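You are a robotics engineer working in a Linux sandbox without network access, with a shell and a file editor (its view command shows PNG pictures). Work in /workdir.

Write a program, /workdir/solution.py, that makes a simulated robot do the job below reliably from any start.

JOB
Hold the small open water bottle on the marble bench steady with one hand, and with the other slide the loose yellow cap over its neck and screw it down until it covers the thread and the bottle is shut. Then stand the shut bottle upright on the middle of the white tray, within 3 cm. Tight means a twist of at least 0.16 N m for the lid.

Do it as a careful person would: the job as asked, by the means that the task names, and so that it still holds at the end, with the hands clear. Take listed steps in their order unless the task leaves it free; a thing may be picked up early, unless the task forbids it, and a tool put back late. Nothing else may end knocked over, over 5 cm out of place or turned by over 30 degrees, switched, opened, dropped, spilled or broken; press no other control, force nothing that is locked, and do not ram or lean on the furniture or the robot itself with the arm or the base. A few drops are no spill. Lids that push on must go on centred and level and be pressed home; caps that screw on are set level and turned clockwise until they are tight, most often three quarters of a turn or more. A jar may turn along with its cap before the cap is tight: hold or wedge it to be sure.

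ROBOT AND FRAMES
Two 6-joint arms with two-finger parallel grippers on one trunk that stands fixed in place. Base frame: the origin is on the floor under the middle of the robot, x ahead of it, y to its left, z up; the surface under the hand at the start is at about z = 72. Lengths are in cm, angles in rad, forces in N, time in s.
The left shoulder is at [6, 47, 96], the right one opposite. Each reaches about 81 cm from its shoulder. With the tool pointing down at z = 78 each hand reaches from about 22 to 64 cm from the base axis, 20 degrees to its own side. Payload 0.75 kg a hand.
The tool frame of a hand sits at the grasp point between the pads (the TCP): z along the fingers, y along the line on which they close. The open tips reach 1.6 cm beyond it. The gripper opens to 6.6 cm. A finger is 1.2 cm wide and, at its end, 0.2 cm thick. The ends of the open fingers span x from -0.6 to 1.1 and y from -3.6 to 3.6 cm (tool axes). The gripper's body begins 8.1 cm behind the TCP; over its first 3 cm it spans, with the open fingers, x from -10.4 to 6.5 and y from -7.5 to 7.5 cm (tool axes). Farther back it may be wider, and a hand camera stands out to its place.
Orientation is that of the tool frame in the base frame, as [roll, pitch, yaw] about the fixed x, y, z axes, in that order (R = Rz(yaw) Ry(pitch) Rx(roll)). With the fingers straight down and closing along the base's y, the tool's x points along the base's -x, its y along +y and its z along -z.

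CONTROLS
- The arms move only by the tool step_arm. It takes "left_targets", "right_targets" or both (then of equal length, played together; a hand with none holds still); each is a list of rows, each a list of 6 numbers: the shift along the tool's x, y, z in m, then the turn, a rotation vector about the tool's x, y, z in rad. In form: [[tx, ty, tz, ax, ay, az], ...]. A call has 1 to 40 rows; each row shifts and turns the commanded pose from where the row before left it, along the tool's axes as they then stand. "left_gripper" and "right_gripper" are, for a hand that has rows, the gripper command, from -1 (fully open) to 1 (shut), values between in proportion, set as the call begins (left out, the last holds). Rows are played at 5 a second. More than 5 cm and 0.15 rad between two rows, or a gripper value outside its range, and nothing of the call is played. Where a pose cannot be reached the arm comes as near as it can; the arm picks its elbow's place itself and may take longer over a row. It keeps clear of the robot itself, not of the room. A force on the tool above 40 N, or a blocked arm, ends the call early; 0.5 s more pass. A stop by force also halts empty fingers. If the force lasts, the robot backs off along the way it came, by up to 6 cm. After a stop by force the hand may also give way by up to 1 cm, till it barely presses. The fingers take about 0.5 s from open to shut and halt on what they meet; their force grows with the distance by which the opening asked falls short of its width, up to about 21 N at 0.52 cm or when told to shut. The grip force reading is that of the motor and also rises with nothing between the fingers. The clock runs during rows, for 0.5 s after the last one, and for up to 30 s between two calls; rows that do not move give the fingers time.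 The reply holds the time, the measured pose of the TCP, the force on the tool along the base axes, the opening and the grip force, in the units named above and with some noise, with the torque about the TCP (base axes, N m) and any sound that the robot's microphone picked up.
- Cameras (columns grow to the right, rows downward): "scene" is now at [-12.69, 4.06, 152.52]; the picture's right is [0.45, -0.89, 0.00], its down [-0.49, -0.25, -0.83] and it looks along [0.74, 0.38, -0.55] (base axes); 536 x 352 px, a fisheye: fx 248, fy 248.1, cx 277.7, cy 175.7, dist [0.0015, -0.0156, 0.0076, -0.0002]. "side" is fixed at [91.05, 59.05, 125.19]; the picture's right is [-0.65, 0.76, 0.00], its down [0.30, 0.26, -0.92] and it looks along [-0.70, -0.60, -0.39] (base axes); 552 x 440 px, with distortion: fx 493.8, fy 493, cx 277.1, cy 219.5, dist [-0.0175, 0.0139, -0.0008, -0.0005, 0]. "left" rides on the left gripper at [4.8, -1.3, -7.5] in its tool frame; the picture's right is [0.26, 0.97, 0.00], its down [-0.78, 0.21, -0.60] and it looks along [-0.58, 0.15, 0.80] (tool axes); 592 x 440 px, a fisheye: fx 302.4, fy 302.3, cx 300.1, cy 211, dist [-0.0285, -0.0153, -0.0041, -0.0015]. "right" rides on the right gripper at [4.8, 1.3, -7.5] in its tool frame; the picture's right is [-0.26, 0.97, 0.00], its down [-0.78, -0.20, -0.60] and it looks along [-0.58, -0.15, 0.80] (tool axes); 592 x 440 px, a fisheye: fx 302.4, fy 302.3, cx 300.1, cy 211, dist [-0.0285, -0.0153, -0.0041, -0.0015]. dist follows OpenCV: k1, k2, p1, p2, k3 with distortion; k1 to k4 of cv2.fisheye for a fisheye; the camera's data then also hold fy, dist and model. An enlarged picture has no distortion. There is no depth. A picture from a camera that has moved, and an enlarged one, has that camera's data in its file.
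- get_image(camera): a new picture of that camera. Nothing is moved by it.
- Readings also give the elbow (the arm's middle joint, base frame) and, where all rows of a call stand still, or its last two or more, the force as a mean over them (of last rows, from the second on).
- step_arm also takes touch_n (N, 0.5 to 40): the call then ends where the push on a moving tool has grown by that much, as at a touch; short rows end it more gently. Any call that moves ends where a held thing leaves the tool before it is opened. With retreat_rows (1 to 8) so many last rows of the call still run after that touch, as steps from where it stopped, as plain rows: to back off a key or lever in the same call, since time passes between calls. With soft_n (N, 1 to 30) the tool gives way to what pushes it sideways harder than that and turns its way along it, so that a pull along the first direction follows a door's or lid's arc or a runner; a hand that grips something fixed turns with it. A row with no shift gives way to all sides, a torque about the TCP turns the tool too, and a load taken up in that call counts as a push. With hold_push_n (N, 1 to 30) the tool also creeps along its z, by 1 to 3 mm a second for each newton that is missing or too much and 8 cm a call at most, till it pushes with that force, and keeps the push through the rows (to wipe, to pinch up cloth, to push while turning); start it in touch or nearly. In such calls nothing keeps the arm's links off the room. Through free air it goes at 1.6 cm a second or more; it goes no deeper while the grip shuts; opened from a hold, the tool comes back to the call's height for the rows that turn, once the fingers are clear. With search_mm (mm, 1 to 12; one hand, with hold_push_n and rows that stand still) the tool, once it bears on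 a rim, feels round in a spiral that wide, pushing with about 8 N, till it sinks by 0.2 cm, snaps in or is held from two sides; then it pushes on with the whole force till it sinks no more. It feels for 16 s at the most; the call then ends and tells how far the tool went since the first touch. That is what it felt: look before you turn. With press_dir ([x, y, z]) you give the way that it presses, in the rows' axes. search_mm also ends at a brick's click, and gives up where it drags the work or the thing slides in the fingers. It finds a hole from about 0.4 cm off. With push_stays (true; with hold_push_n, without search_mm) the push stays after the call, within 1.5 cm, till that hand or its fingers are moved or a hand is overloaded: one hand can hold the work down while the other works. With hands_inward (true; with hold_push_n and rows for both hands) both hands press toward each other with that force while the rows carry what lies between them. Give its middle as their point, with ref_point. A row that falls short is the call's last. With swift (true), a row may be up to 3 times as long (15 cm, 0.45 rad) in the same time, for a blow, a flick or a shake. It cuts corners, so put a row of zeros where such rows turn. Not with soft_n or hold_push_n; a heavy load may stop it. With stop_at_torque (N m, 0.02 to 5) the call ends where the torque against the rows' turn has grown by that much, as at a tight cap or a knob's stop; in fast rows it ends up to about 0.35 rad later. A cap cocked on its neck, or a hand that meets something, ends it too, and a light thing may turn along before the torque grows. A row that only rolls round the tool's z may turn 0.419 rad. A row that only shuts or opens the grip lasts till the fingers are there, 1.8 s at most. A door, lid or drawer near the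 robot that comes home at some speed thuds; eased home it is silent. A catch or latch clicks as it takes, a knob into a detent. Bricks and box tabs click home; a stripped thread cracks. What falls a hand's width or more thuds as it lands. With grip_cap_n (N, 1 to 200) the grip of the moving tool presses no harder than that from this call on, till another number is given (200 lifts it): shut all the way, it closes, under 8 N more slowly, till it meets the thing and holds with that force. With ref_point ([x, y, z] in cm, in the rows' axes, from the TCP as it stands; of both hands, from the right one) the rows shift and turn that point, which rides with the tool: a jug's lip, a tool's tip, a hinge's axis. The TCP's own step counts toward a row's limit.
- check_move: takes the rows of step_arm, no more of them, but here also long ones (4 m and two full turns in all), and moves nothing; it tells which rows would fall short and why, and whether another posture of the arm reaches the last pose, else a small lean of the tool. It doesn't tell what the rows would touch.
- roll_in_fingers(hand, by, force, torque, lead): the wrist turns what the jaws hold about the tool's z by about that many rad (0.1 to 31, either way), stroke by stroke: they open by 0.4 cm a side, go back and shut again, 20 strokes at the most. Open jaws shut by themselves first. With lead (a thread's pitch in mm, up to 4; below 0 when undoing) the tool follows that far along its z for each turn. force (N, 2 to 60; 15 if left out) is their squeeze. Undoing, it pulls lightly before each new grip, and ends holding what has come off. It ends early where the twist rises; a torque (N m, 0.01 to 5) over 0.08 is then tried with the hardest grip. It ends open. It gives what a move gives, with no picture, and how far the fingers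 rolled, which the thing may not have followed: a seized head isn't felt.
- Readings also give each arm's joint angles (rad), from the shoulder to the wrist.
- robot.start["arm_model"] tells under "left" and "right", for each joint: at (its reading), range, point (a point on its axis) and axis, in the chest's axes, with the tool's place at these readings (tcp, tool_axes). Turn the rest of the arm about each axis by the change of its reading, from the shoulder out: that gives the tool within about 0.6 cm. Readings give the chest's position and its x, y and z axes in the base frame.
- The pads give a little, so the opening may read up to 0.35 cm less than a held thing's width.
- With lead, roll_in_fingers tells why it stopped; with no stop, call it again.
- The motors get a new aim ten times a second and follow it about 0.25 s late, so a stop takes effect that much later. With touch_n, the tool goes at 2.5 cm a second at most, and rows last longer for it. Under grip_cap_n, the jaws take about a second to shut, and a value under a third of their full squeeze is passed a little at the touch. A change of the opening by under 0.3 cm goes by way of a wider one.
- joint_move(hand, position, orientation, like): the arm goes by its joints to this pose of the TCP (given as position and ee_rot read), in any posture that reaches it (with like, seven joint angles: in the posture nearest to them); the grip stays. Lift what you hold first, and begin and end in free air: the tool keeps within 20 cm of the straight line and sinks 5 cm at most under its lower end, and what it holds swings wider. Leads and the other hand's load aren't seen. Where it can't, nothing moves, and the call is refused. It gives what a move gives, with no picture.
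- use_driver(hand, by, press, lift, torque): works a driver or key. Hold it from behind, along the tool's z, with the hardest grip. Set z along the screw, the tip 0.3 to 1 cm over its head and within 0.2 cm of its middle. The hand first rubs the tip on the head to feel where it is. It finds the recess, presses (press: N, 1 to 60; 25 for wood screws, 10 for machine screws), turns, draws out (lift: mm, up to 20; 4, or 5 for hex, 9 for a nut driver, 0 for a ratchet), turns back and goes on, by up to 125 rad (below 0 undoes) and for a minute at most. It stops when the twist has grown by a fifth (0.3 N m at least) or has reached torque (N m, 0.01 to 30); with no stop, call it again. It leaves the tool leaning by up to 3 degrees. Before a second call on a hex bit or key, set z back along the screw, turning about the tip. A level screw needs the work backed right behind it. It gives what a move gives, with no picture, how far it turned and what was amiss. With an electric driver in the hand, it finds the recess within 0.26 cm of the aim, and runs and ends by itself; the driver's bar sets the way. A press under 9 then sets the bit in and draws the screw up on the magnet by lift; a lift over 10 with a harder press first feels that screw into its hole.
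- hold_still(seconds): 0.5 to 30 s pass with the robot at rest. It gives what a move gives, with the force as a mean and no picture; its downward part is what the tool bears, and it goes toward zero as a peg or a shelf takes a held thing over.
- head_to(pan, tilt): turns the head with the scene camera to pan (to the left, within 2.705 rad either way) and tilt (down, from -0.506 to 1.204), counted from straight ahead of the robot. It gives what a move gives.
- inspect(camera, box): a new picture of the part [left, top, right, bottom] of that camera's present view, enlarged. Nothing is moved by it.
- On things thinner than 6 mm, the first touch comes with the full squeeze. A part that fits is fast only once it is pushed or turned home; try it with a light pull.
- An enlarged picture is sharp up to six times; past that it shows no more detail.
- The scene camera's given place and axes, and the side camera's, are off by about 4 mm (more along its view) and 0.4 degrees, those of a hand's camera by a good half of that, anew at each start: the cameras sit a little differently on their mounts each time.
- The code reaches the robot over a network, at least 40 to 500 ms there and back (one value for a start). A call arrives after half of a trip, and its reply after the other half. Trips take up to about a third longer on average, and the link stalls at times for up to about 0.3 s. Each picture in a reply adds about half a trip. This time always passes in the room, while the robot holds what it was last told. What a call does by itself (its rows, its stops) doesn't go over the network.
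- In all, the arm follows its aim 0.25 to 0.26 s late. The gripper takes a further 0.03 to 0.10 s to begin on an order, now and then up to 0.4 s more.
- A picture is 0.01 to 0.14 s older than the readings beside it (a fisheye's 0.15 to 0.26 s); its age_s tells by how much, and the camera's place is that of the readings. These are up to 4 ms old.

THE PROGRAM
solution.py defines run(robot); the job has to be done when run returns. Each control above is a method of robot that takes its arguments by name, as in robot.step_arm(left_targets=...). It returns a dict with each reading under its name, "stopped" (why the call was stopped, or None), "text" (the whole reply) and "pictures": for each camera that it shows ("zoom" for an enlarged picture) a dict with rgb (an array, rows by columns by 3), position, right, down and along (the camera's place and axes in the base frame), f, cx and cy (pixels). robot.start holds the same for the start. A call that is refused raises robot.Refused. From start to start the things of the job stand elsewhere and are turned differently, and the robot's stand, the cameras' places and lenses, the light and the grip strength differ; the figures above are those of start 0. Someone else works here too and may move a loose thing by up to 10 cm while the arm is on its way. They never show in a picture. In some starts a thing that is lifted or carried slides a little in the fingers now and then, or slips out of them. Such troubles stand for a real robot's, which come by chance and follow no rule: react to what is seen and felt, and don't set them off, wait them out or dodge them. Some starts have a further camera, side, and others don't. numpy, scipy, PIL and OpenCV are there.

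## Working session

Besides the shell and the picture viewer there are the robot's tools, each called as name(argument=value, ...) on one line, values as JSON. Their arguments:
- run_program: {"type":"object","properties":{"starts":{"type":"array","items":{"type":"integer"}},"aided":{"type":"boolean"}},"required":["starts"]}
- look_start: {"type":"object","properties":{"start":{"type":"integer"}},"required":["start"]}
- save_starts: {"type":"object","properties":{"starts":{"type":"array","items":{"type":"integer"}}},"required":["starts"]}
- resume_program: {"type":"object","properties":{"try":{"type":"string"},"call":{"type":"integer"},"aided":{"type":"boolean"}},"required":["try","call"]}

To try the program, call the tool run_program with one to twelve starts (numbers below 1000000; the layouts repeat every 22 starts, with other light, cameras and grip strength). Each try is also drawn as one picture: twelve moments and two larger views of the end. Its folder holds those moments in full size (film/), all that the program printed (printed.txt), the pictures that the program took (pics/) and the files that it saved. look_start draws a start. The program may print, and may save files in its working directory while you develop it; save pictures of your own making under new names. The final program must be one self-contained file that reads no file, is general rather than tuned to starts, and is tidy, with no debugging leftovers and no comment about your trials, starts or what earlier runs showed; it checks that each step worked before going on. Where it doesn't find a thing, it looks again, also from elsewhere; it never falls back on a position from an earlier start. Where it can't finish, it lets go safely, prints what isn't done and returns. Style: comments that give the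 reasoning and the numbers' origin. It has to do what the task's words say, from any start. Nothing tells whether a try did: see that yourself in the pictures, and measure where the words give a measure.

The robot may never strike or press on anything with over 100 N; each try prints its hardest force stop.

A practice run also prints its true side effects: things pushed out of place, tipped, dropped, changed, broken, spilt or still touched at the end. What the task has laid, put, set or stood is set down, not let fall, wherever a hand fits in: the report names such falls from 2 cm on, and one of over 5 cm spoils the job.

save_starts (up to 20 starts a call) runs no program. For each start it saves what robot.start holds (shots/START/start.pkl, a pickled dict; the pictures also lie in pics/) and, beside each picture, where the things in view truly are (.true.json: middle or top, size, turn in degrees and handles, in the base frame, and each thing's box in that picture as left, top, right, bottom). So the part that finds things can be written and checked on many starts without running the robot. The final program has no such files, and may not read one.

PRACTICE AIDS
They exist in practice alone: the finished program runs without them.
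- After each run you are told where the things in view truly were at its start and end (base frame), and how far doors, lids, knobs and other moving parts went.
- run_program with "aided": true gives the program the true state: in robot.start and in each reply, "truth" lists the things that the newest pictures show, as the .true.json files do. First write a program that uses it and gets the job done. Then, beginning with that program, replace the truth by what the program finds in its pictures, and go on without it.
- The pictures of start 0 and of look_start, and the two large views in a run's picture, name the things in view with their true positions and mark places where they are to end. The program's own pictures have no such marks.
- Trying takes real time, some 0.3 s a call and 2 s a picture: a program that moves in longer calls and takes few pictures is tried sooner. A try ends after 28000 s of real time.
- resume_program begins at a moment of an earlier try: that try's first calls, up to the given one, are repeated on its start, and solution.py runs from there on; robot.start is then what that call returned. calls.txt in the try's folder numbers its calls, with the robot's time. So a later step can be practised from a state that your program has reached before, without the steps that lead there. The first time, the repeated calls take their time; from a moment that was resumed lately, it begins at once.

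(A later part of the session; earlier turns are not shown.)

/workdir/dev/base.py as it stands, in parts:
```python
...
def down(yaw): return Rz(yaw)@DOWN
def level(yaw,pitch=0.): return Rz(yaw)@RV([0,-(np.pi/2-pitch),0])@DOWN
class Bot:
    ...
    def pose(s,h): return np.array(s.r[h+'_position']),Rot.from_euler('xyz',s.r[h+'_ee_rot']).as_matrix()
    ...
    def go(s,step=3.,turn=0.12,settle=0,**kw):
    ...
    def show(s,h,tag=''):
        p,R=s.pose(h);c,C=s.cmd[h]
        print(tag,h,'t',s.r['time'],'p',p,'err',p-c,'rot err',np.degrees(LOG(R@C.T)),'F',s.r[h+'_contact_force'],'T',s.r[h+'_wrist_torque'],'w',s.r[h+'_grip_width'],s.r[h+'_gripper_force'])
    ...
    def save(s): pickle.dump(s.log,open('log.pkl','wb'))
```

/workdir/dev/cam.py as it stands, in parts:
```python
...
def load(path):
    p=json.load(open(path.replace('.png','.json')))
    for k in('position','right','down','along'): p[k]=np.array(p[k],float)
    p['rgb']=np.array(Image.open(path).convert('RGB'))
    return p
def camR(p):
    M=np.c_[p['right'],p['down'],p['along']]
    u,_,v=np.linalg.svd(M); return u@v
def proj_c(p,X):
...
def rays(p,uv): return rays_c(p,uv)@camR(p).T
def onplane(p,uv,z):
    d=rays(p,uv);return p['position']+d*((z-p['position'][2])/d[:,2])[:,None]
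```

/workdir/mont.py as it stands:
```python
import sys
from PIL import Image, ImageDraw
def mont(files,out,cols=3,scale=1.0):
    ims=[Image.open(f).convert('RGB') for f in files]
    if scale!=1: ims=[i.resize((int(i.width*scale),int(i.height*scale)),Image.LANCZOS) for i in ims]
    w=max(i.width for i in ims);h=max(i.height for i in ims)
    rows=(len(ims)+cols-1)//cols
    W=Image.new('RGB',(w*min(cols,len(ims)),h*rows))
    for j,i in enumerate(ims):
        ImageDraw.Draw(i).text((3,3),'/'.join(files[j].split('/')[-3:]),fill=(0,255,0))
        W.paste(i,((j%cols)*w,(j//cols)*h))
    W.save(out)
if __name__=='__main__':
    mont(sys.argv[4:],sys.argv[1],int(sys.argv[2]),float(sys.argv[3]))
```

```bash
cd /workdir; cut -c1-150 runs/004_start0/printed.txt | head -52; ls runs/004_start0 runs/004_start0/pics
```

```text
 right t 2.0 p [ 38.18 -27.79  99.53] err [ 0.18  0.21 -0.47] rot err [-0.61  0.92  0.1 ] F [12.0, 8.2, 3.1] T [-0.12, 0.44, -0.06] w 6.6 0.0
 left t 2.0 p [25.05 21.85 99.58] err [ 0.05 -0.15 -0.42] rot err [ 0.66  0.63 -0.04] F [9.7, -12.2, 4.1] T [0.22, 0.25, 0.01] w 6.6 0.1
zero right t 2.7 p [ 38.17 -27.8   99.52] err [ 0.17  0.2  -0.48] rot err [-0.72  0.92  0.1 ] F [11.3, 7.8, 3.6] T [-0.15, 0.42, -0.08] w 6.6 0.0
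zero right t 3.5 p [ 38.16 -27.81  99.52] err [ 0.16  0.19 -0.48] rot err [-0.72  0.92  0.1 ] F [10.3, 7.4, 3.7] T [-0.16, 0.35, -0.09] w 6.6 0.0
zero right t 4.2 p [ 38.16 -27.82  99.52] err [ 0.16  0.18 -0.48] rot err [-0.72  0.92  0.1 ] F [10.9, 7.7, 1.3] T [-0.15, 0.39, -0.03] w 6.6 0.1
ax0 1 right t 5.0 p [ 38.15 -27.83  99.52] err [ 0.05  0.17 -0.48] rot err [-0.72  0.92 -0.03] F [10.4, 7.8, 1.5] T [-0.08, 0.3, -0.05] w 6.6 0.0
ax0 1 right t 5.7 p [ 38.15 -27.83  99.52] err [-0.05  0.17 -0.48] rot err [-0.61  0.92 -0.03] F [3.8, 3.5, -2.4] T [0.05, 0.03, -0.07] w 6.6 0.1
ax0 1 right t 6.5 p [ 38.17 -27.94  99.55] err [-0.13  0.06 -0.45] rot err [-0.61  0.92  0.1 ] F [-0.1, 0.3, -3.5] T [0.07, -0.02, -0.07] w 6.6 0.1
ax0 1 right t 7.2 p [ 38.18 -27.94  99.56] err [-0.22  0.06 -0.44] rot err [-0.61  0.92  0.1 ] F [0.8, 1.8, -2.8] T [-0.02, 0.19, -0.05] w 6.6 0.0
ax0 1 right t 8.0 p [ 38.25 -27.99  99.57] err [-0.25  0.01 -0.43] rot err [-0.61  0.8   0.1 ] F [-4.9, -0.8, -4.5] T [0.01, 0.06, -0.02] w 6.6 0.1
ax0 1 right t 8.8 p [ 38.32 -27.95  99.67] err [-0.28  0.05 -0.33] rot err [-0.49  0.69  0.09] F [-5.9, -2.8, -5.1] T [0.14, -0.03, -0.04] w 6.6 0.1
ax0 1 right t 9.5 p [ 38.47 -27.96  99.79] err [-0.23  0.04 -0.21] rot err [-0.38  0.52  0.09] F [-8.5, -4.4, -6.9] T [0.17, -0.14, -0.02] w 6.6 0.0
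ax0 1 right t 10.3 p [ 38.5  -27.95  99.86] err [-0.3   0.05 -0.14] rot err [-0.32  0.4   0.09] F [-9.2, -5.2, -5.0] T [0.07, -0.04, -0.04] w 6.6 0.0
ax0 -1 right t 11.0 p [ 38.55 -28.    99.88] err [-0.15  0.   -0.12] rot err [-0.26  0.34  0.09] F [-3.6, -2.1, -3.3] T [0.11, -0.09, 0.0] w 6.6 0.1
ax0 -1 right t 11.8 p [ 38.57 -27.99  99.89] err [-0.03  0.01 -0.11] rot err [-0.26  0.34  0.09] F [0.7, -0.2, -1.5] T [0.11, -0.06, -0.02] w 6.6 0.1
ax0 -1 right t 12.5 p [ 38.57 -27.99  99.89] err [ 0.07  0.01 -0.11] rot err [-0.26  0.34  0.09] F [-0.2, 0.1, -0.9] T [0.04, -0.05, 0.01] w 6.6 0.1
ax0 -1 right t 13.3 p [ 38.55 -27.96  99.89] err [ 0.15  0.04 -0.11] rot err [-0.26  0.34  0.09] F [5.9, 1.9, 1.2] T [0.1, -0.01, 0.0] w 6.6 0.1
ax0 -1 right t 14.0 p [ 38.52 -27.97  99.87] err [ 0.22  0.03 -0.13] rot err [-0.26  0.4   0.09] F [10.0, 5.5, 3.6] T [0.01, 0.11, -0.04] w 6.6 0.1
ax0 -1 right t 14.8 p [ 38.38 -28.02  99.71] err [ 0.18 -0.02 -0.29] rot err [-0.49  0.57  0.21] F [10.6, 5.3, 2.8] T [-0.09, 0.24, 0.0] w 6.6 0.1
ax0 -1 right t 15.5 p [ 38.22 -28.07  99.51] err [ 0.12 -0.07 -0.49] rot err [-0.61  0.92  0.21] F [12.8, 6.6, 3.7] T [-0.17, 0.41, 0.05] w 6.6 0.1
ax0 -1 right t 16.3 p [ 38.14 -27.97  99.51] err [ 0.14  0.03 -0.49] rot err [-0.67  0.92  0.21] F [13.6, 6.4, 1.5] T [-0.03, 0.16, 0.05] w 6.6 0.0
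ax1 1 right t 17.0 p [ 38.12 -27.95  99.51] err [ 0.12 -0.05 -0.49] rot err [-0.67  0.92  0.21] F [8.6, 4.3, -0.2] T [0.03, 0.14, 0.02] w 6.6 0.1
ax1 1 right t 17.8 p [ 38.04 -27.85  99.5 ] err [ 0.04 -0.05 -0.5 ] rot err [-0.67  0.92  0.21] F [10.4, 5.3, 1.9] T [-0.14, 0.32, 0.03] w 6.6 0.1
ax1 1 right t 18.5 p [ 38.   -27.76  99.5 ] err [ 0.   -0.06 -0.5 ] rot err [-0.67  0.92  0.21] F [5.9, 2.3, 0.0] T [-0.07, 0.26, 0.04] w 6.6 0.1
ax1 1 right t 19.3 p [ 37.95 -27.65  99.53] err [-0.05 -0.05 -0.47] rot err [-0.67  0.92  0.21] F [1.0, -1.1, -3.1] T [-0.06, 0.16, 0.02] w 6.6 0.1
ax1 1 right t 20.0 p [ 37.95 -27.64  99.55] err [-0.05 -0.14 -0.45] rot err [-0.61  0.8   0.21] F [1.3, -0.7, -2.8] T [-0.03, 0.18, 0.02] w 6.6 0.1
ax1 1 right t 20.8 p [ 37.91 -27.55  99.57] err [-0.09 -0.15 -0.43] rot err [-0.61  0.8   0.21] F [-5.6, -4.4, -6.1] T [0.06, -0.01, 0.04] w 6.6 0.1
ax1 1 right t 21.5 p [ 37.89 -27.44  99.61] err [-0.11 -0.14 -0.39] rot err [-0.61  0.69  0.21] F [-5.5, -4.0, -6.4] T [0.13, -0.08, 0.0] w 6.6 0.1
ax1 1 right t 22.3 p [ 37.89 -27.34  99.73] err [-0.11 -0.14 -0.27] rot err [-0.49  0.63  0.21] F [-5.5, -5.2, -5.9] T [0.12, -0.13, 0.04] w 6.6 0.1
ax1 -1 right t 23.0 p [ 37.9  -27.33  99.74] err [-0.1  -0.03 -0.26] rot err [-0.49  0.51  0.21] F [-3.5, -2.5, -4.5] T [0.18, -0.2, 0.03] w 6.6 0.0
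ax1 -1 right t 23.8 p [ 37.91 -27.32  99.76] err [-0.09  0.08 -0.24] rot err [-0.49  0.51  0.21] F [-1.3, -0.8, -1.6] T [0.06, 0.03, -0.02] w 6.6 0.1
ax1 -1 right t 24.5 p [ 37.95 -27.37  99.74] err [-0.05  0.13 -0.26] rot err [-0.49  0.52  0.09] F [2.1, 1.6, -0.7] T [0.0, 0.05, -0.01] w 6.6 0.1
ax1 -1 right t 25.4 p [ 37.98 -27.45  99.74] err [-0.02  0.15 -0.26] rot err [-0.49  0.52  0.09] F [7.9, 5.5, 2.8] T [-0.06, 0.1, -0.03] w 6.6 0.0
ax1 -1 right t 26.4 p [ 37.98 -27.46  99.73] err [-0.02  0.24 -0.27] rot err [-0.49  0.52  0.09] F [6.2, 4.7, 2.1] T [-0.04, 0.14, -0.03] w 6.6 0.1
ax1 -1 right t 27.1 p [ 38.04 -27.61  99.69] err [ 0.04  0.19 -0.31] rot err [-0.49  0.57  0.09] F [10.3, 6.9, 3.6] T [-0.1, 0.19, -0.04] w 6.6 0.1
ax1 -1 right t 27.9 p [ 38.06 -27.68  99.68] err [ 0.06  0.22 -0.32] rot err [-0.49  0.57  0.09] F [7.1, 4.8, 1.7] T [0.02, 0.13, -0.06] w 6.6 0.0
ax1 -1 right t 28.6 p [ 38.08 -27.77  99.67] err [ 0.08  0.23 -0.33] rot err [-0.49  0.69  0.09] F [11.0, 7.1, 3.0] T [-0.05, 0.17, -0.05] w 6.6 0.0
ax2 1 right t 29.5 p [ 38.05 -27.86  99.57] err [ 0.05  0.14 -0.53] rot err [-0.32  0.8   0.03] F [13.0, 8.6, 4.0] T [-0.26, 0.32, -0.03] w 6.6 0.2
ax2 1 right t 30.2 p [ 38.05 -27.87  99.57] err [ 0.05  0.13 -0.63] rot err [-0.38  0.8   0.04] F [8.1, 5.3, -1.3] T [0.13, -0.06, 0.03] w 6.6 0.0
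ax2 1 right t 31.0 p [ 38.04 -27.88  99.58] err [ 0.04  0.12 -0.72] rot err [-0.38  0.8   0.04] F [6.5, 3.1, -4.4] T [0.29, -0.29, 0.01] w 6.6 0.0
ax2 1 right t 31.7 p [ 38.03 -27.88  99.6 ] err [ 0.03  0.12 -0.8 ] rot err [-0.38  0.8   0.04] F [1.2, 0.3, -6.4] T [0.32, -0.33, -0.02] w 6.6 0.1
ax2 1 right t 32.5 p [ 37.95 -27.91  99.63] err [-0.05  0.09 -0.87] rot err [-0.49  0.97 -0.02] F [-0.9, -0.4, -7.8] T [0.27, -0.32, -0.03] w 6.6 0.1
ax2 1 right t 33.2 p [ 37.9  -27.94  99.67] err [-0.1   0.06 -0.93] rot err [-0.61  1.09  0.04] F [-0.7, -0.1, -9.2] T [0.31, -0.31, 0.03] w 6.6 0.2
ax2 1 right t 34.0 p [ 37.93 -27.93  99.83] err [-0.07  0.07 -0.87] rot err [-0.49  1.09  0.1 ] F [-1.4, -1.1, -8.8] T [0.28, -0.34, 0.0] w 6.6 0.1
ax2 1 right t 34.8 p [ 37.96 -27.92  99.92] err [-0.04  0.08 -0.88] rot err [-0.49  0.97  0.15] F [-0.7, -0.7, -7.8] T [0.27, -0.33, -0.03] w 6.6 0.0
ax2 -1 right t 35.5 p [ 37.97 -27.92  99.95] err [-0.03  0.08 -0.75] rot err [-0.49  0.97  0.04] F [3.2, 2.4, -5.4] T [0.24, -0.29, -0.02] w 6.6 0.0
ax2 -1 right t 36.2 p [ 37.97 -27.92  99.96] err [-0.03  0.08 -0.64] rot err [-0.49  0.97  0.04] F [8.3, 3.9, 0.1] T [-0.1, 0.24, -0.03] w 6.6 0.1
ax2 -1 right t 37.0 p [ 37.97 -27.92  99.97] err [-0.03  0.08 -0.53] rot err [-0.49  0.97  0.04] F [7.1, 4.6, -0.6] T [-0.06, 0.24, -0.01] w 6.6 0.1
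ax2 -1 right t 37.7 p [ 38.04 -27.9   99.98] err [ 0.04  0.1  -0.42] rot err [-0.38  0.8  -0.03] F [10.4, 6.6, 2.6] T [-0.13, 0.34, -0.02] w 6.6 0.1
ax2 -1 right t 38.5 p [ 38.04 -27.9   99.98] err [ 0.04  0.1  -0.32] rot err [-0.38  0.8  -0.03] F [9.3, 5.8, 2.9] T [-0.17, 0.43, -0.01] w 6.6 0.0
ax2 -1 right t 39.2 p [ 38.08 -27.88  99.97] err [ 0.08  0.12 -0.23] rot err [-0.32  0.63 -0.03] F [9.9, 6.0, 4.2] T [-0.13, 0.39, -0.03] w 6.6 0.1
ax2 -1 right t 40.0 p [ 38.1  -27.85  99.92] err [ 0.1   0.15 -0.18] rot err [-0.21  0.52 -0.03] F [10.2, 6.3, 4.6] T [-0.15, 0.4, 0.02] w 6.6 0.1
runs/004_start0:
calls.txt
film
film.png
log.pkl
pics
printed.txt
solution.py

runs/004_start0/pics:
000_left.json
000_left.png
000_right.json
000_right.png
000_scene.json
000_scene.png
000_side.json
000_side.png
061_scene.json
061_scene.png
062_zoom.json
062_zoom.png
063_zoom.json
063_zoom.png
064_right.json
064_right.png
065_left.json
065_left.png
067_right.json
067_right.png
069_right.json
069_right.png
072_right.json
072_right.png
074_right.json
074_right.png
077_right.json
077_right.png
080_right.json
080_right.png
082_left.json
082_left.png
084_left.json
084_left.png
087_left.json
087_left.png
089_left.json
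089_left.png
090_side.json
090_side.png
```

View /workdir/runs/004_start0/film.png

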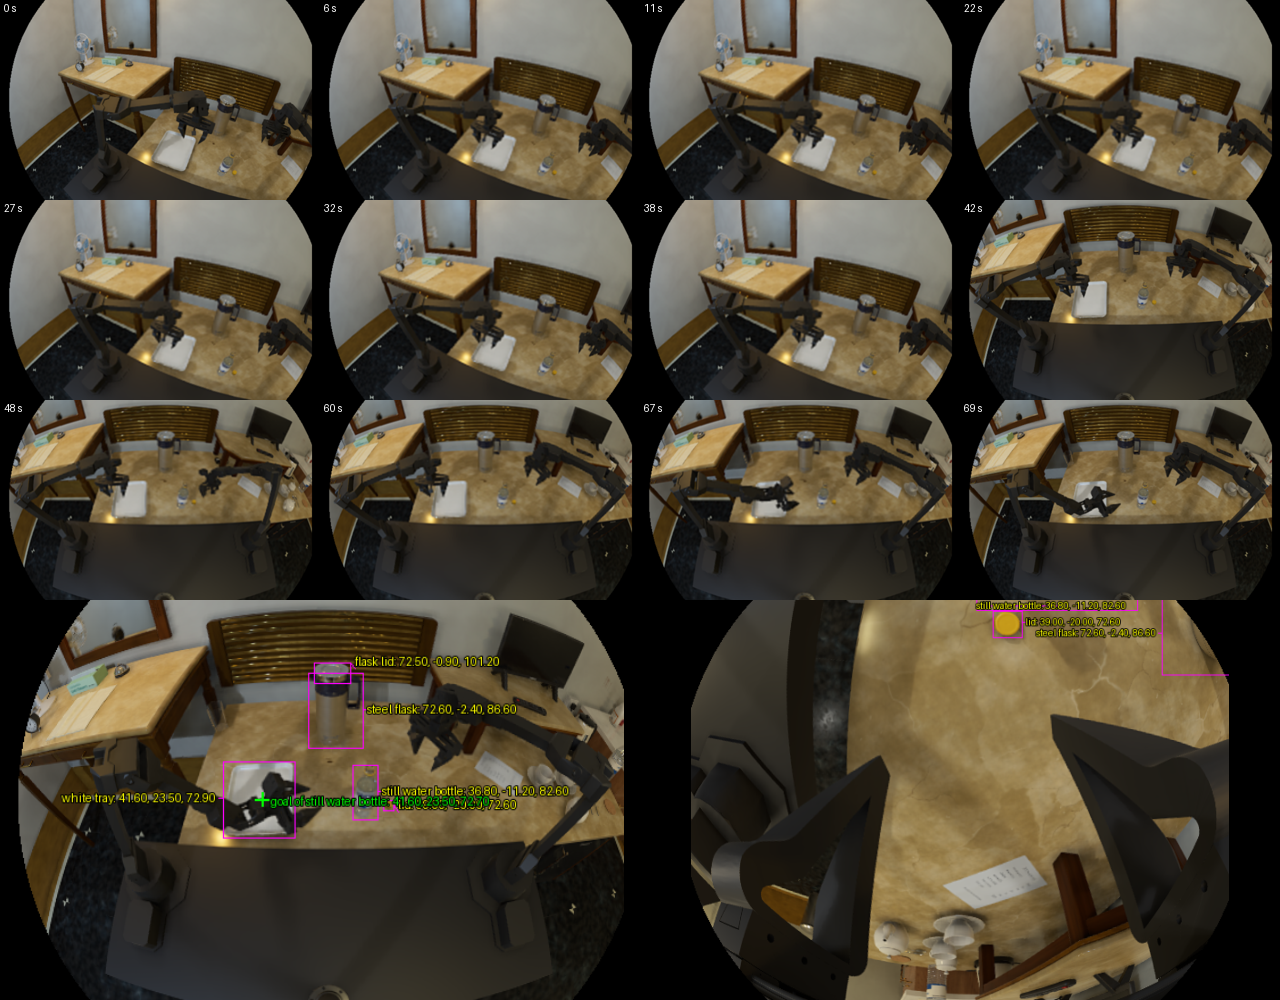

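```bash
cd /workdir; python3 mont.py /tmp/m.png 3 0.9 runs/004_start0/pics/0{62_zoom,63_zoom,64_right,67_right,69_right,72_right,82_left,84_left,87_left,89_left,90_side,61_scene}.png; python3 -c "
import pickle
L=pickle.load(open('runs/004_start0/log.pkl','rb'))
for l in L[-4:-2]: print(l['r']['text'][:1500]);print()
"
```

```text
time: 64.8
left_position: [25.09, 14.94, 96.99]
left_ee_rot: [-3.14, 0.901, 2.142]
left_contact_force: [4.9, -10.7, 1.4]
left_wrist_torque: [0.22, 0.08, 0.17]
left_grip_width: 6.6
left_gripper_force: 0.1
left_joint angles: [1.058, -0.293, 0.0, 2.47, -0.574, 0.08, 0.607]
left_elbow: [4.5, 49.6, 126.39]
left hand out of reach, approached as far as the arm can: row 2 (row 2: the arm can't take that pose from this posture; short by 0.5 cm and 0.07 rad)
right_position: [34.95, -25.01, 99.54]
right_ee_rot: [-3.126, 0.005, 2.143]
right_contact_force: [5.1, 3.8, -1.5]
right_wrist_torque: [-0.02, 0.17, 0.02]
right_grip_width: 6.6
right_gripper_force: 0.0
right_joint angles: [0.651, 0.045, 0.0, 1.733, -0.003, 1.379, 1.649]
right_elbow: [11.8, -42.59, 125.7]
left joints allow a turn about the tool's z of: [3.84, -2.443]
chest position: [0.0, 0.01, 95.99]
chest axes: [[1.0, 0.0, 0.0], [0.0, 1.0, 0.0], [0.0, 0.0, 1.0]]
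head pan, tilt: [-0.002, 0.949]

time: 67.3
left_position: [28.41, 4.46, 91.2]
left_ee_rot: [3.129, 0.904, 2.046]
left_contact_force: [-4.7, 10.8, 3.6]
left_mean force: [-5.78, 11.12, 2.79]
left_wrist_torque: [0.32, 0.15, -0.08]
left_grip_width: 6.6
left_gripper_force: 0.1
left_joint angles: [1.089, 0.169, 0.0, 2.175, 0.058, -0.106, -0.063]
left_elbow: [11.1, 37.3, 124.59]
right_position: [34.95, -25.0, 99.57]
right_ee_rot: [-3.126, 0.005, 2.143]
right_contact_force: [6.4, 3.4, -2.2]
right_mean force: [5.69, 3.32, -0.9]
right_wrist_torque: [-0.08, 0.2, 0.04]
right_grip_width: 6.6
right_gripper_force: 0.1
right_joint angles: [0.653, 0.045, 0.0, 1.733, -0.003, 1.379, 1.649]
right_elbow: [11.8, -42.59, 125.7]
left joints allow a turn about the tool's z of: [6.109, 0.0]
chest position: [0.0, 0.01, 95.99]
chest axes: [[1.0, 0.0, 0.0], [0.0, 1.0, 0.0], [0.0, 0.0, 1.0]]
head pan, tilt: [-0.002, 0.949]
```

View /tmp/m.png

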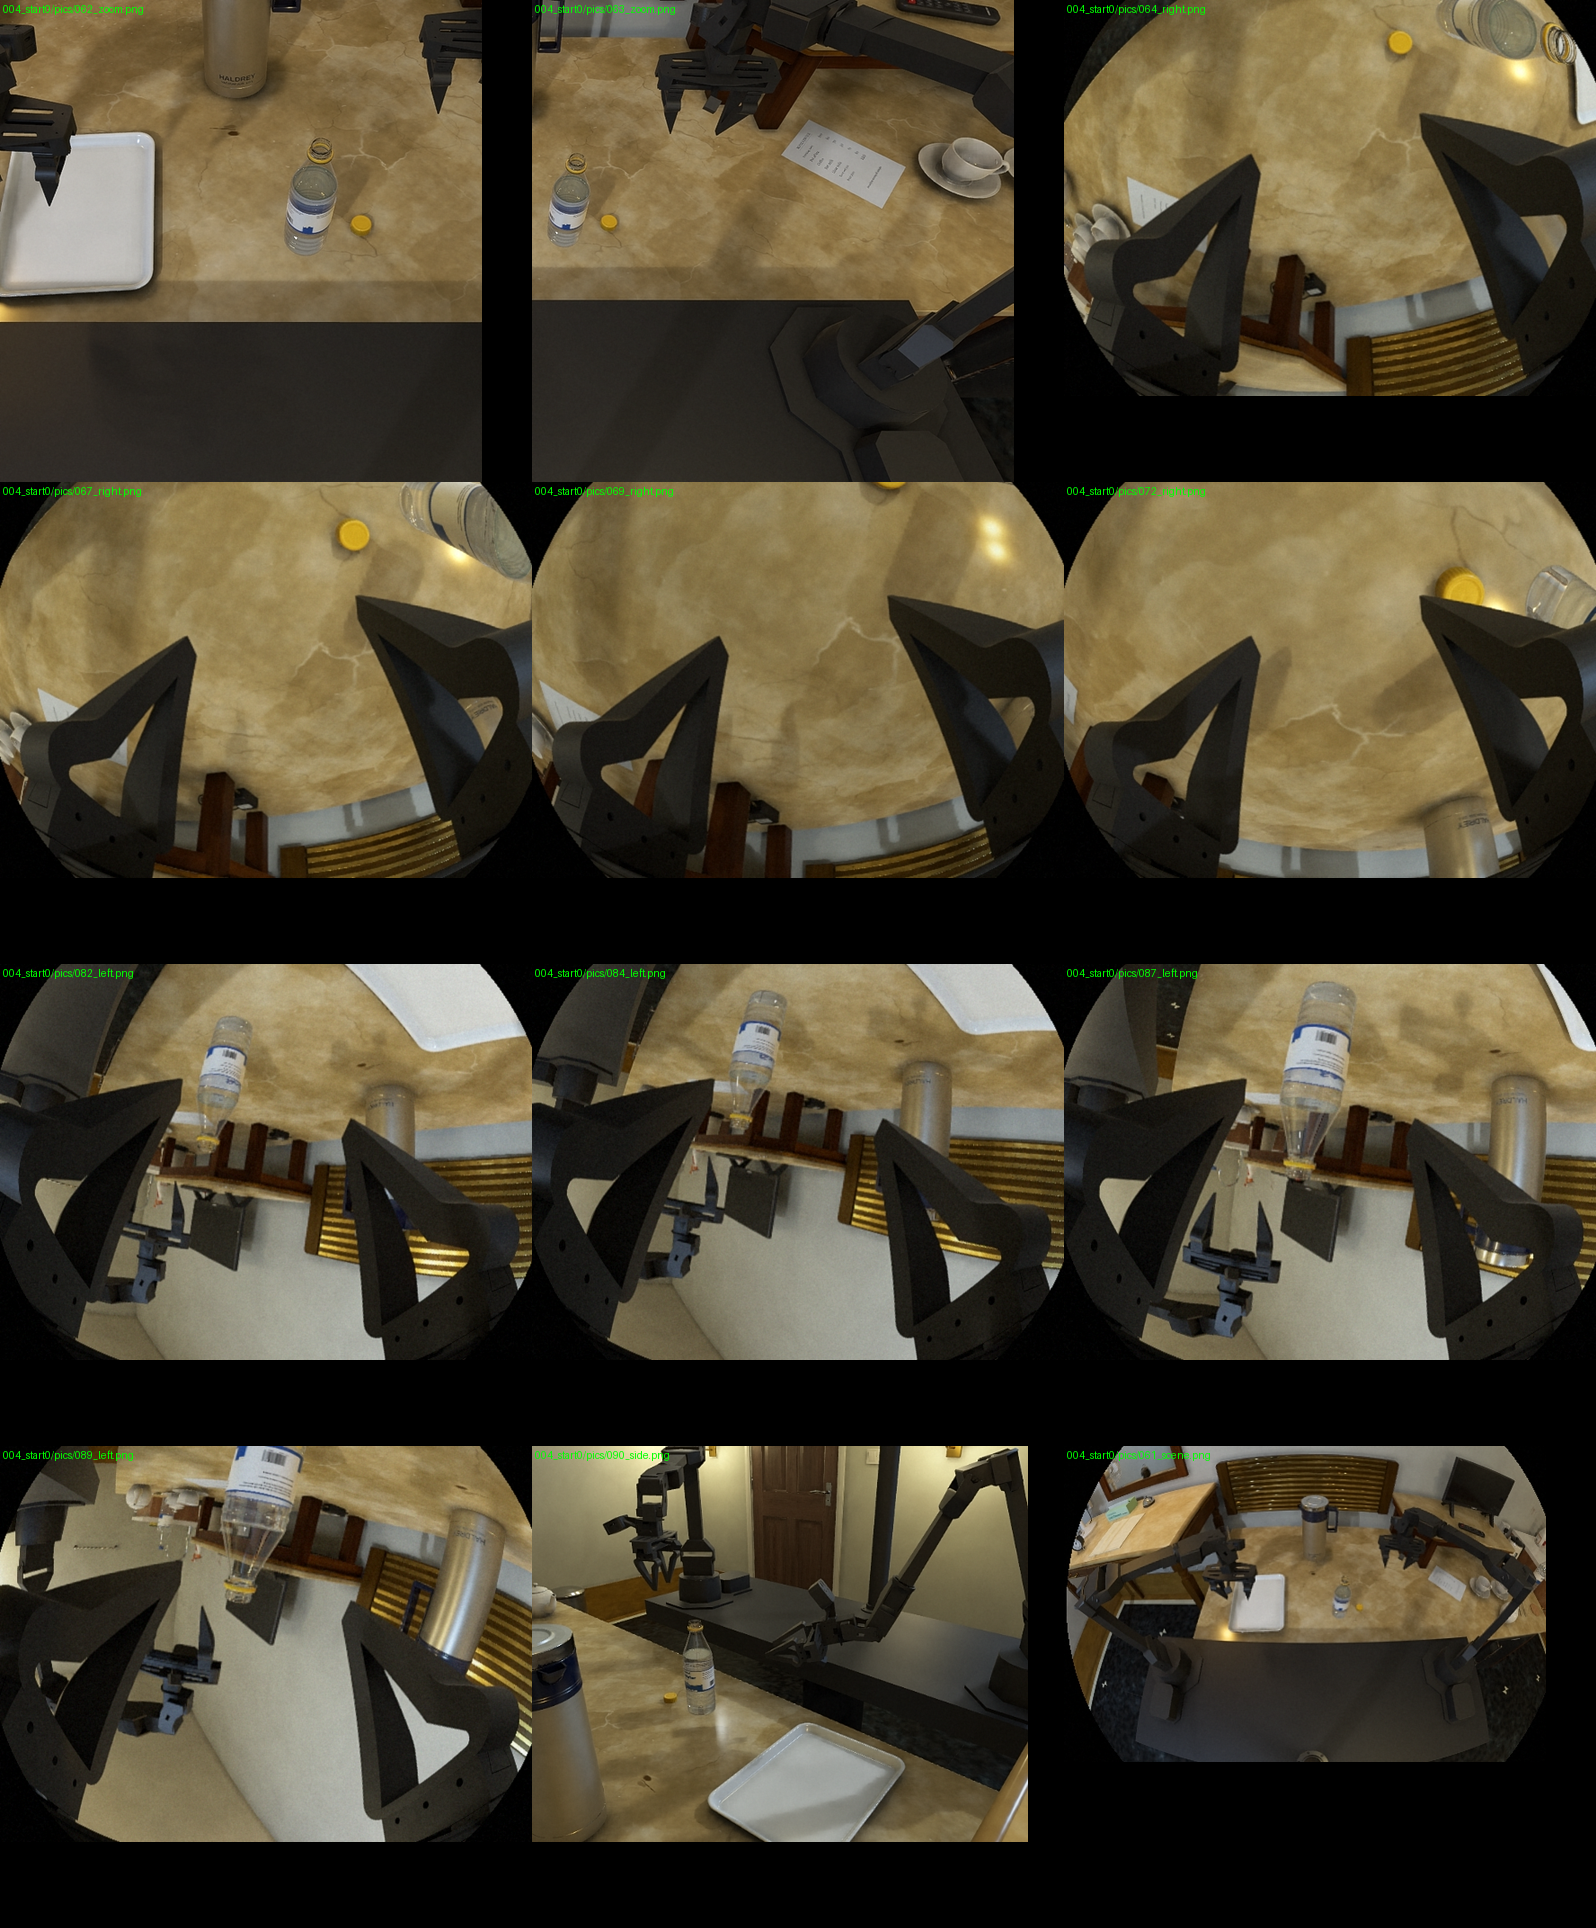

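```bash
cd /workdir/dev; cat > reg.py <<'E'
from cam import *
from scipy.optimize import least_squares
np.set_printoptions(precision=2,suppress=True,linewidth=200)
def RV(v): return Rot.from_rotvec(v).as_matrix()
def LOG(R): return Rot.from_matrix(R).as_rotvec()
Z=72.0;RES=0.15
XS=np.arange(18,85,RES);YS=np.arange(-60,45,RES)
G=np.stack([*np.meshgrid(XS,YS,indexing='ij'),np.full((len(XS),len(YS)),Z)],-1).reshape(-1,3)
def ortho(p):
    Xc=(G-p['position'])@camR(p)
    uv=proj_c(p,Xc).reshape(len(XS),len(YS),2).astype(np.float32)
    ok=(Xc[:,2]>0.3*np.linalg.norm(Xc,axis=1)).reshape(uv.shape[:2]);uv[~ok]=-10
    return cv2.remap(p['rgb'],uv[...,0],uv[...,1],cv2.INTER_LINEAR)
def texture(o):
    f=cv2.GaussianBlur(o.astype(np.float32),(0,0),1.0)+1
    s=f.sum(2);ch=np.stack([f[...,0]/s,f[...,2]/s],-1)
    lit=s>150
    med=np.median(ch[lit],0)
    m=(s>0.55*np.median(s[lit]))&(np.abs(ch-med).max(2)<0.065)
    m=cv2.erode(m.astype(np.uint8),np.ones((5,5),np.uint8)).astype(np.float32)
    g=np.log(f[...,1]+f[...,2])
    hp=(g-cv2.GaussianBlur(g*m,(0,0),6)/(cv2.GaussianBlur(m,(0,0),6)+1e-6))*m
    return np.clip(hp,-0.06,0.06),m
def moved(p,x):
    q=dict(p);R=RV(x[:3])@camR(p);q['right'],q['down'],q['along']=R.T;q['position']=p['position']+x[3:];return q
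def register(p,mp,verbose=False):
    T,M=mp;x=np.zeros(6)
    for half,reach,tol in((24,40,3.),(16,8,1.2),(16,4,.8)):
        q=moved(p,x);t,m=texture(ortho(q));A=[];B=[]
        for i in range(half,len(XS)-half,half):
            for j in range(half,len(YS)-half,half):
                if m[i-half:i+half,j-half:j+half].mean()<0.8: continue
                i0=max(i-half-reach,0);j0=max(j-half-reach,0)
                c=cv2.matchTemplate(T[i0:i+half+reach,j0:j+half+reach],t[i-half:i+half,j-half:j+half],cv2.TM_CCORR)
                a,b=np.unravel_index(c.argmax(),c.shape)
                if not(0<a<c.shape[0]-1 and 0<b<c.shape[1]-1): continue
                ncc=c[a,b]/(np.linalg.norm(t[i-half:i+half,j-half:j+half])*np.linalg.norm(T[i0+a:i0+a+2*half,j0+b:j0+b+2*half])+1e-9)
                if ncc<0.45: continue
                da=0.5*(c[a-1,b]-c[a+1,b])/(c[a-1,b]-2*c[a,b]+c[a+1,b]);db=0.5*(c[a,b-1]-c[a,b+1])/(c[a,b-1]-2*c[a,b]+c[a,b+1])
                A.append([XS[i],YS[j],Z]);B.append([XS[0]+RES*(i0+a+half+da),YS[0]+RES*(j0+b+half+db),Z])
        A=np.array(A);B=np.array(B)
        if len(A)<8: return None
        d=(A-q['position'])@camR(q)
        def res(x):
            D=d@(RV(x[:3])@camR(p)).T;c=p['position']+x[3:]
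            return ((c+D*((Z-c[2])/D[:,2])[:,None])-B)[:,:2]/RES
        for sc in(10*tol,3*tol,tol):
            x=least_squares(lambda x:np.r_[res(x).ravel(),x[3:]/1.0,x[:3]/0.1],x,loss='cauchy',f_scale=sc).x
        e=np.linalg.norm(res(x),axis=1)
        if verbose: print('  ',len(A),(e<2*tol).sum(),np.median(e))
    return x,(e<1.5).sum(),len(e)
if __name__=='__main__':
    import time
    L=pickle.load(open('../runs/004_start0/log.pkl','rb'))
    o=[ortho(L[k]['pic']) for k in(1,2)];tx=[texture(a) for a in o]
    M=np.maximum(tx[0][1],tx[1][1]);T=(tx[0][0]+tx[1][0])/np.maximum(tx[0][1]+tx[1][1],1)
    ims=[np.clip(T*2000+128,0,255)]
    for l in L[3:-1]:
        t0=time.time();r=register(l['pic'],(T,M))
        if r is None: print(l['cam'],None);continue
        x,n,N=r;h=l['cam'];tcp=np.array(l['r'][h+'_position'])
        q=moved(l['pic'],x)
        print(h,tcp,l['r'][h+'_joint angles'],'rot',np.degrees(x[:3]),'dcam',x[3:],'dtcp',q['position']+RV(x[:3])@(tcp-l['pic']['position'])-tcp,n,N,round(time.time()-t0,2))
        ims.append(np.clip(texture(ortho(q))[0]*2000+128,0,255))
    Image.fromarray(np.vstack([np.hstack(ims[0:2]),np.hstack(ims[2:4]),np.hstack(ims[4:6])]).astype(np.uint8)).save('/tmp/m.png')
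E
python3 reg.py
```

```text
right [ 38.09 -27.87  99.81] [0.538, 0.072, 0.0, 1.691, 0.002, 1.389, 0.536] rot [-0.97 -1.97 -3.46] dcam [ 0.37  0.86 -0.19] dtcp [0.53 0.45 0.  ] 303 331 0.65
left [24.95 21.97 99.75] [0.923, -0.122, 0.0, 1.922, 0.0, 1.347, 0.92] rot [ 0.36  1.47 -3.09] dcam [0.58 1.18 0.61] dtcp [0.45 0.97 0.5 ] 213 230 0.46
right [ 38.03 -27.83  90.6 ] [0.538, 0.159, 0.0, 1.902, 0.002, 1.068, 0.536] rot [-0.73 -1.74 -3.14] dcam [ 0.4   0.79 -0.11] dtcp [0.54 0.42 0.06] 271 281 0.37
right [ 44.52 -27.91  85.17] [0.459, 0.415, 0.0, 1.712, 0.002, 1.016, 0.459] rot [-0.88 -1.67 -3.09] dcam [ 0.44  0.83 -0.07] dtcp [0.57 0.46 0.1 ] 225 232 0.32
right [ 40.23 -27.71  80.26] [0.513, 0.415, 0.0, 1.922, 0.002, 0.799, 0.012] rot [-0.51 -1.7  -2.89] dcam [ 0.38  0.74 -0.09] dtcp [0.65 0.42 0.04] 216 222 0.33
right [ 40.15 -27.78  80.17] [0.51, 0.415, 0.0, 1.925, 0.009, 0.796, 0.995] rot [-0.6  -1.28 -2.73] dcam [0.49 0.78 0.04] dtcp [0.49 0.53 0.15] 172 187 0.31
right [ 35.   -25.13  99.13] [0.646, 0.049, 0.0, 1.742, 0.0, 1.37, -0.85] rot [-0.34 -2.12 -3.45] dcam [ 0.17  0.61 -0.1 ] dtcp [ 0.72  0.46 -0.05] 365 401 0.45
right [ 34.94 -25.05  99.47] [0.651, 0.047, 0.0, 1.733, -0.003, 1.381, 1.648] rot [-0.68 -1.55 -3.36] dcam [ 0.6   0.57 -0.07] dtcp [0.51 0.4  0.03] 273 281 0.35
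left [25.04 14.91 97.8 ] [1.059, -0.291, 0.0, 2.354, -0.148, 0.319, 0.183] rot [ 1.96 -0.97 -1.67] dcam [1.24 1.26 0.15] dtcp [1.08 1.17 0.02] 386 452 0.5
left [25.09 14.94 96.99] [1.058, -0.293, 0.0, 2.47, -0.574, 0.08, 0.607] rot [ 2.33 -1.42 -0.72] dcam [1.31 1.24 0.09] dtcp [ 1.25  1.2  -0.05] 363 441 0.5
left [28.41  4.46 91.2 ] [1.089, 0.169, 0.0, 2.175, 0.058, -0.106, -0.063] rot [ 2.18 -1.63 -1.15] dcam [1.38 1.24 0.  ] dtcp [ 1.26  1.17 -0.13] 316 371 0.45
left [28.34  4.3  89.76] [1.094, 0.361, 0.0, 2.344, 0.017, -0.88, 0.012] rot [ 2.52 -2.37  0.56] dcam [ 1.53  1.22 -0.11] dtcp [ 1.49  1.16 -0.2 ] 181 235 0.36
```

View /tmp/m.png

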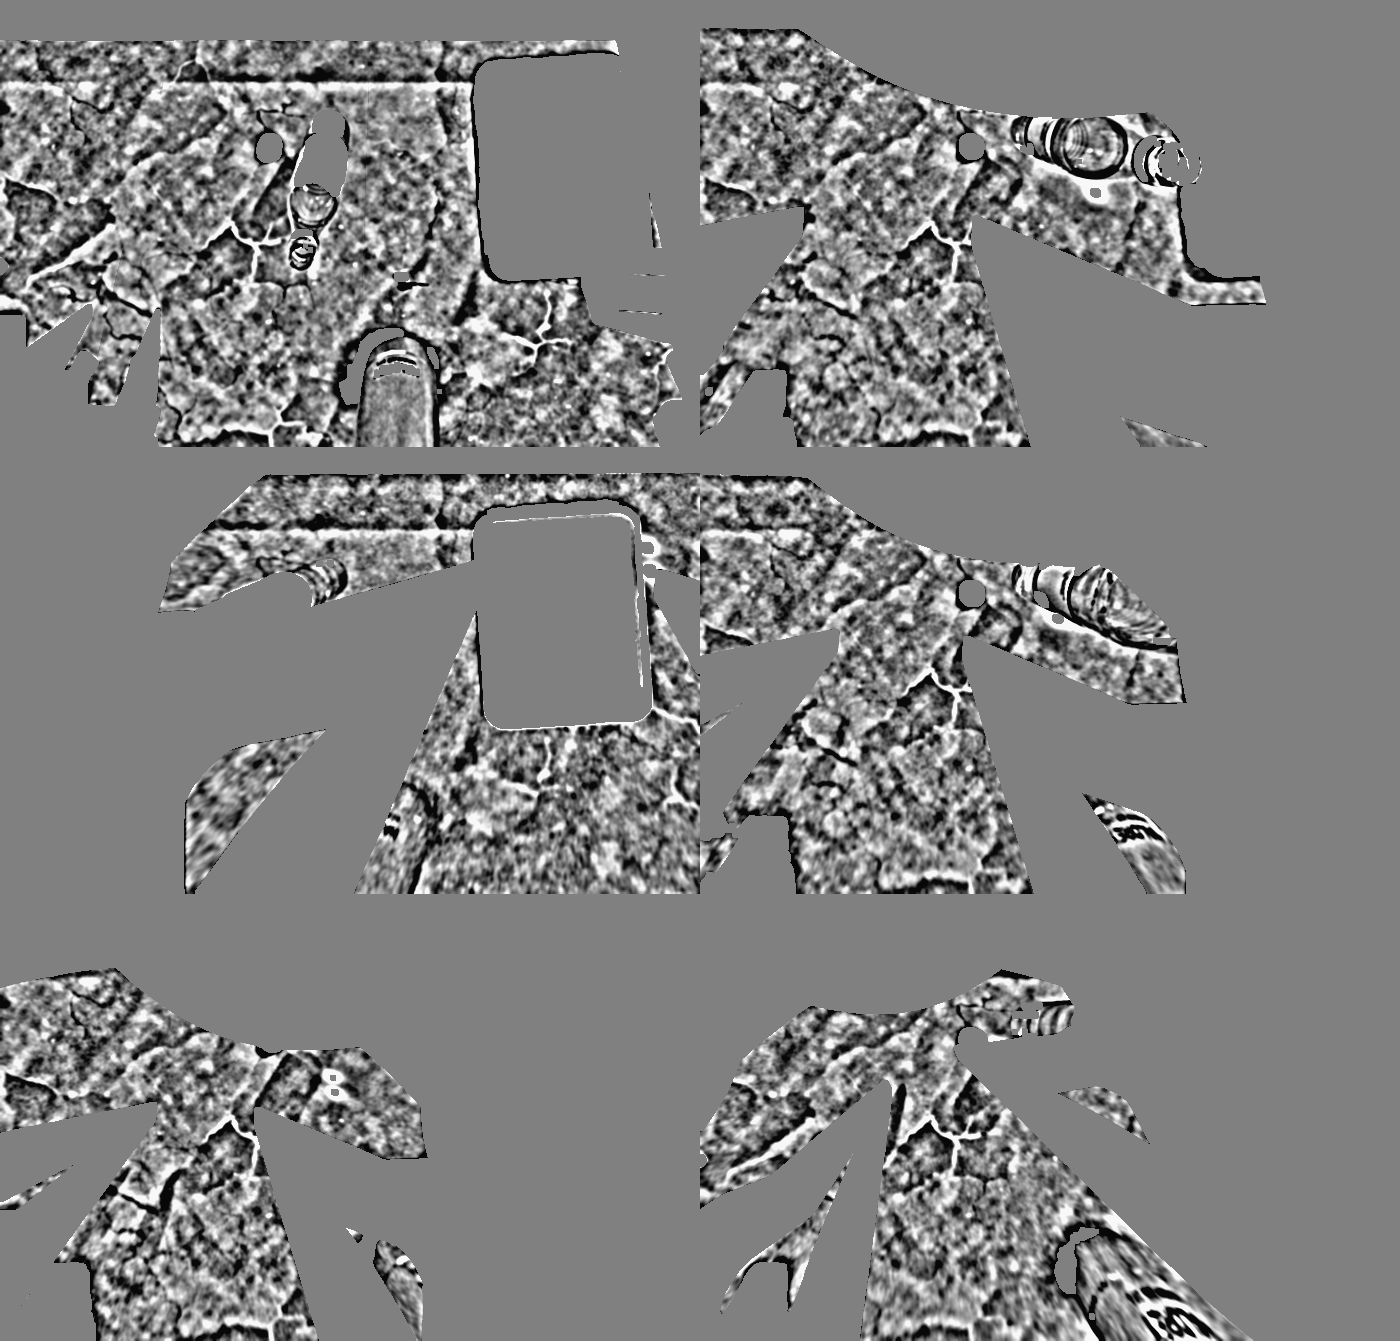

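```bash
cd /workdir/dev; python3 - <<'E'
from reg import *
L=pickle.load(open('../runs/004_start0/log.pkl','rb'))
p=L[1]['pic'];print({k:v for k,v in p.items() if k!='rgb'})
s=L[-1]['pic']
for z in(80,82,83.3,85):
    print(z,onplane(p,[[268,358]],z),onplane(s,[[(905-532)/0.9,(1689-1446)/0.9],[(652-532)/0.9,(1603-1446)/0.9]],z))
# bottle geometry from side zoom
p=load('../runs/003_start0/pics/002_zoom.png');print(p['f'])
c=np.array([36.8,-11.2,0]);
def meas(u1,u2,v1,v2):
    uv=np.array([[u1-717,v1],[u2-717,v2]])/1.3
    d=rays(p,uv);m=d.mean(0);t=np.dot((c-p['position'])[:2],m[:2])/np.dot(m[:2],m[:2]);P=p['position']+t*m
    return P, np.linalg.norm(d[0]-d[1])*t
for n,a in dict(lip=(953,1110,125,113),ringtop=(940,1135,187,170),ringbot=(941,1137,212,195),flange=(937,1140,216,200),neck=(962,1121,258,245),water=(878,1255,545,510),mid=(925,1185,390,365)).items(): print(n,meas(*a))
E
cat > kin.py <<'E'
FREE=[0,1,3,4,5,6]
class Kin:
    def __init__(s,start,h):
        m=start['arm_model'][h];c=np.array(start['chest position'])
        s.at=np.array(m['at'])[FREE];s.pt=np.array(m['point'])[FREE]+c;s.ax=np.array(m['axis'])[FREE]
        s.ax/=np.linalg.norm(s.ax,axis=1)[:,None];s.rng=np.array(m['range'])[FREE]
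        s.p=np.array(m['tcp'])+c;s.R=Rot.from_matrix(np.array(m['tool_axes']).T).as_matrix()
    def fk(s,q):
        R=np.eye(3);t=np.zeros(3);A=[];P=[]
        for a,p,d in zip(s.ax,s.pt,q-s.at):
            A.append(R@a);P.append(R@p+t);E=RV(a*d);t=t+R@(p-E@p);R=R@E
        p=R@s.p+t;A=np.array(A)
        return p,R@s.R,np.r_[np.cross(A,p-np.array(P)).T,A.T]
    def ik(s,p,R,q):
        q=np.array(q,float)
        for _ in range(60):
            p1,R1,J=s.fk(q);e=np.r_[p-p1,30*LOG(R@R1.T)];J[3:]*=30
            if np.linalg.norm(e)<1e-3: return q
            d=np.linalg.solve(J.T@J+0.05*np.eye(6),J.T@e);q=np.clip(q+d*min(1,0.3/np.abs(d).max()),*s.rng.T)
        return None
E
cat > e2.py <<'E'
def run(robot):
    b=Bot(robot);K={h:Kin(robot.start,h) for h in('left','right')}
    Q=lambda h:np.array(b.r[h+'_joint angles'])[FREE]
    def jm(h,p,R,q0):
        q=K[h].ik(np.array(p,float),R,q0);like=[float(x) for x in np.insert(q,2,0)]
        b.r=robot.joint_move(hand=h,position=[float(x) for x in p],orientation=[float(x) for x in Rot.from_matrix(R).as_euler('xyz')],like=like);b.cmd[h]=(np.array(p,float),R);b.show(h,'jm');print(q,Q(h))
    b.go(right=([36,-32,104],down(0)),left=([25,22,104],down(0)),settle=2)
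    jm('left',[27,10,100],level(-1.05),[1.05,0.2,2.2,0,-0.8,0])
    rng=np.random.default_rng(0);out=[]
    c={'left':np.array([30,8,98.]),'right':np.array([36,-30,98.])};C={'left':level(-1.05),'right':down(0)}
    prev={h:Q(h) for h in c}
    for k in range(60):
        sc=1 if k<30 else 0.25
        tg={h:(c[h]+sc*rng.uniform(-3,3,3),RV(sc*rng.uniform(-.08,.08,3))@C[h]) for h in c}
        b.go(**tg,settle=1)
        for h in c:
            qm=K[h].ik(*b.pose(h),Q(h));qc=K[h].ik(*b.cmd[h],Q(h))
            out.append((h,qc,qm,Q(h),b.r[h+'_contact_force'],b.r[h+'_wrist_torque']))
    pickle.dump(out,open('fr.pkl','wb'))
E
cd ..; cat dev/base.py dev/kin.py dev/e2.py > solution.py
```

```text
{'position': array([-13.36,  -0.01, 149.53]), 'right': array([-0., -1.,  0.]), 'down': array([-0.81,  0.  , -0.58]), 'along': array([ 0.58, -0.  , -0.81]), 'f': 676.2, 'cx': 260.3, 'cy': 238.3, 'age_s': 0.245}
80 [[19.86 -0.93 80.  ]] [[ 12.62  25.64  80.  ]
 [ 13.18 -63.84  80.  ]]
82 [[18.91 -0.9  82.  ]] [[ 16.09  27.12  82.  ]
 [ 16.62 -58.4   82.  ]]
83.3 [[18.29 -0.88 83.3 ]] [[ 18.35  28.08  83.3 ]
 [ 18.86 -54.87  83.3 ]]
85 [[17.47 -0.86 85.  ]] [[ 21.3   29.34  85.  ]
 [ 21.79 -50.24  85.  ]]
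4359.9
lip (array([ 36.85, -11.24,  92.84]), np.float64(2.5281564287441074))
ringtop (array([ 36.84, -11.23,  91.8 ]), np.float64(3.1573059782417765))
ringbot (array([ 36.84, -11.23,  91.36]), np.float64(3.179121837431423))
flange (array([ 36.85, -11.24,  91.28]), np.float64(3.2911807930901267))
neck (array([ 36.86, -11.25,  90.51]), np.float64(2.586752033697477))
water (array([ 36.82, -11.21,  85.5 ]), np.float64(6.269808462940442))
mid (array([ 36.82, -11.21,  88.25]), np.float64(4.276763416365537))
```

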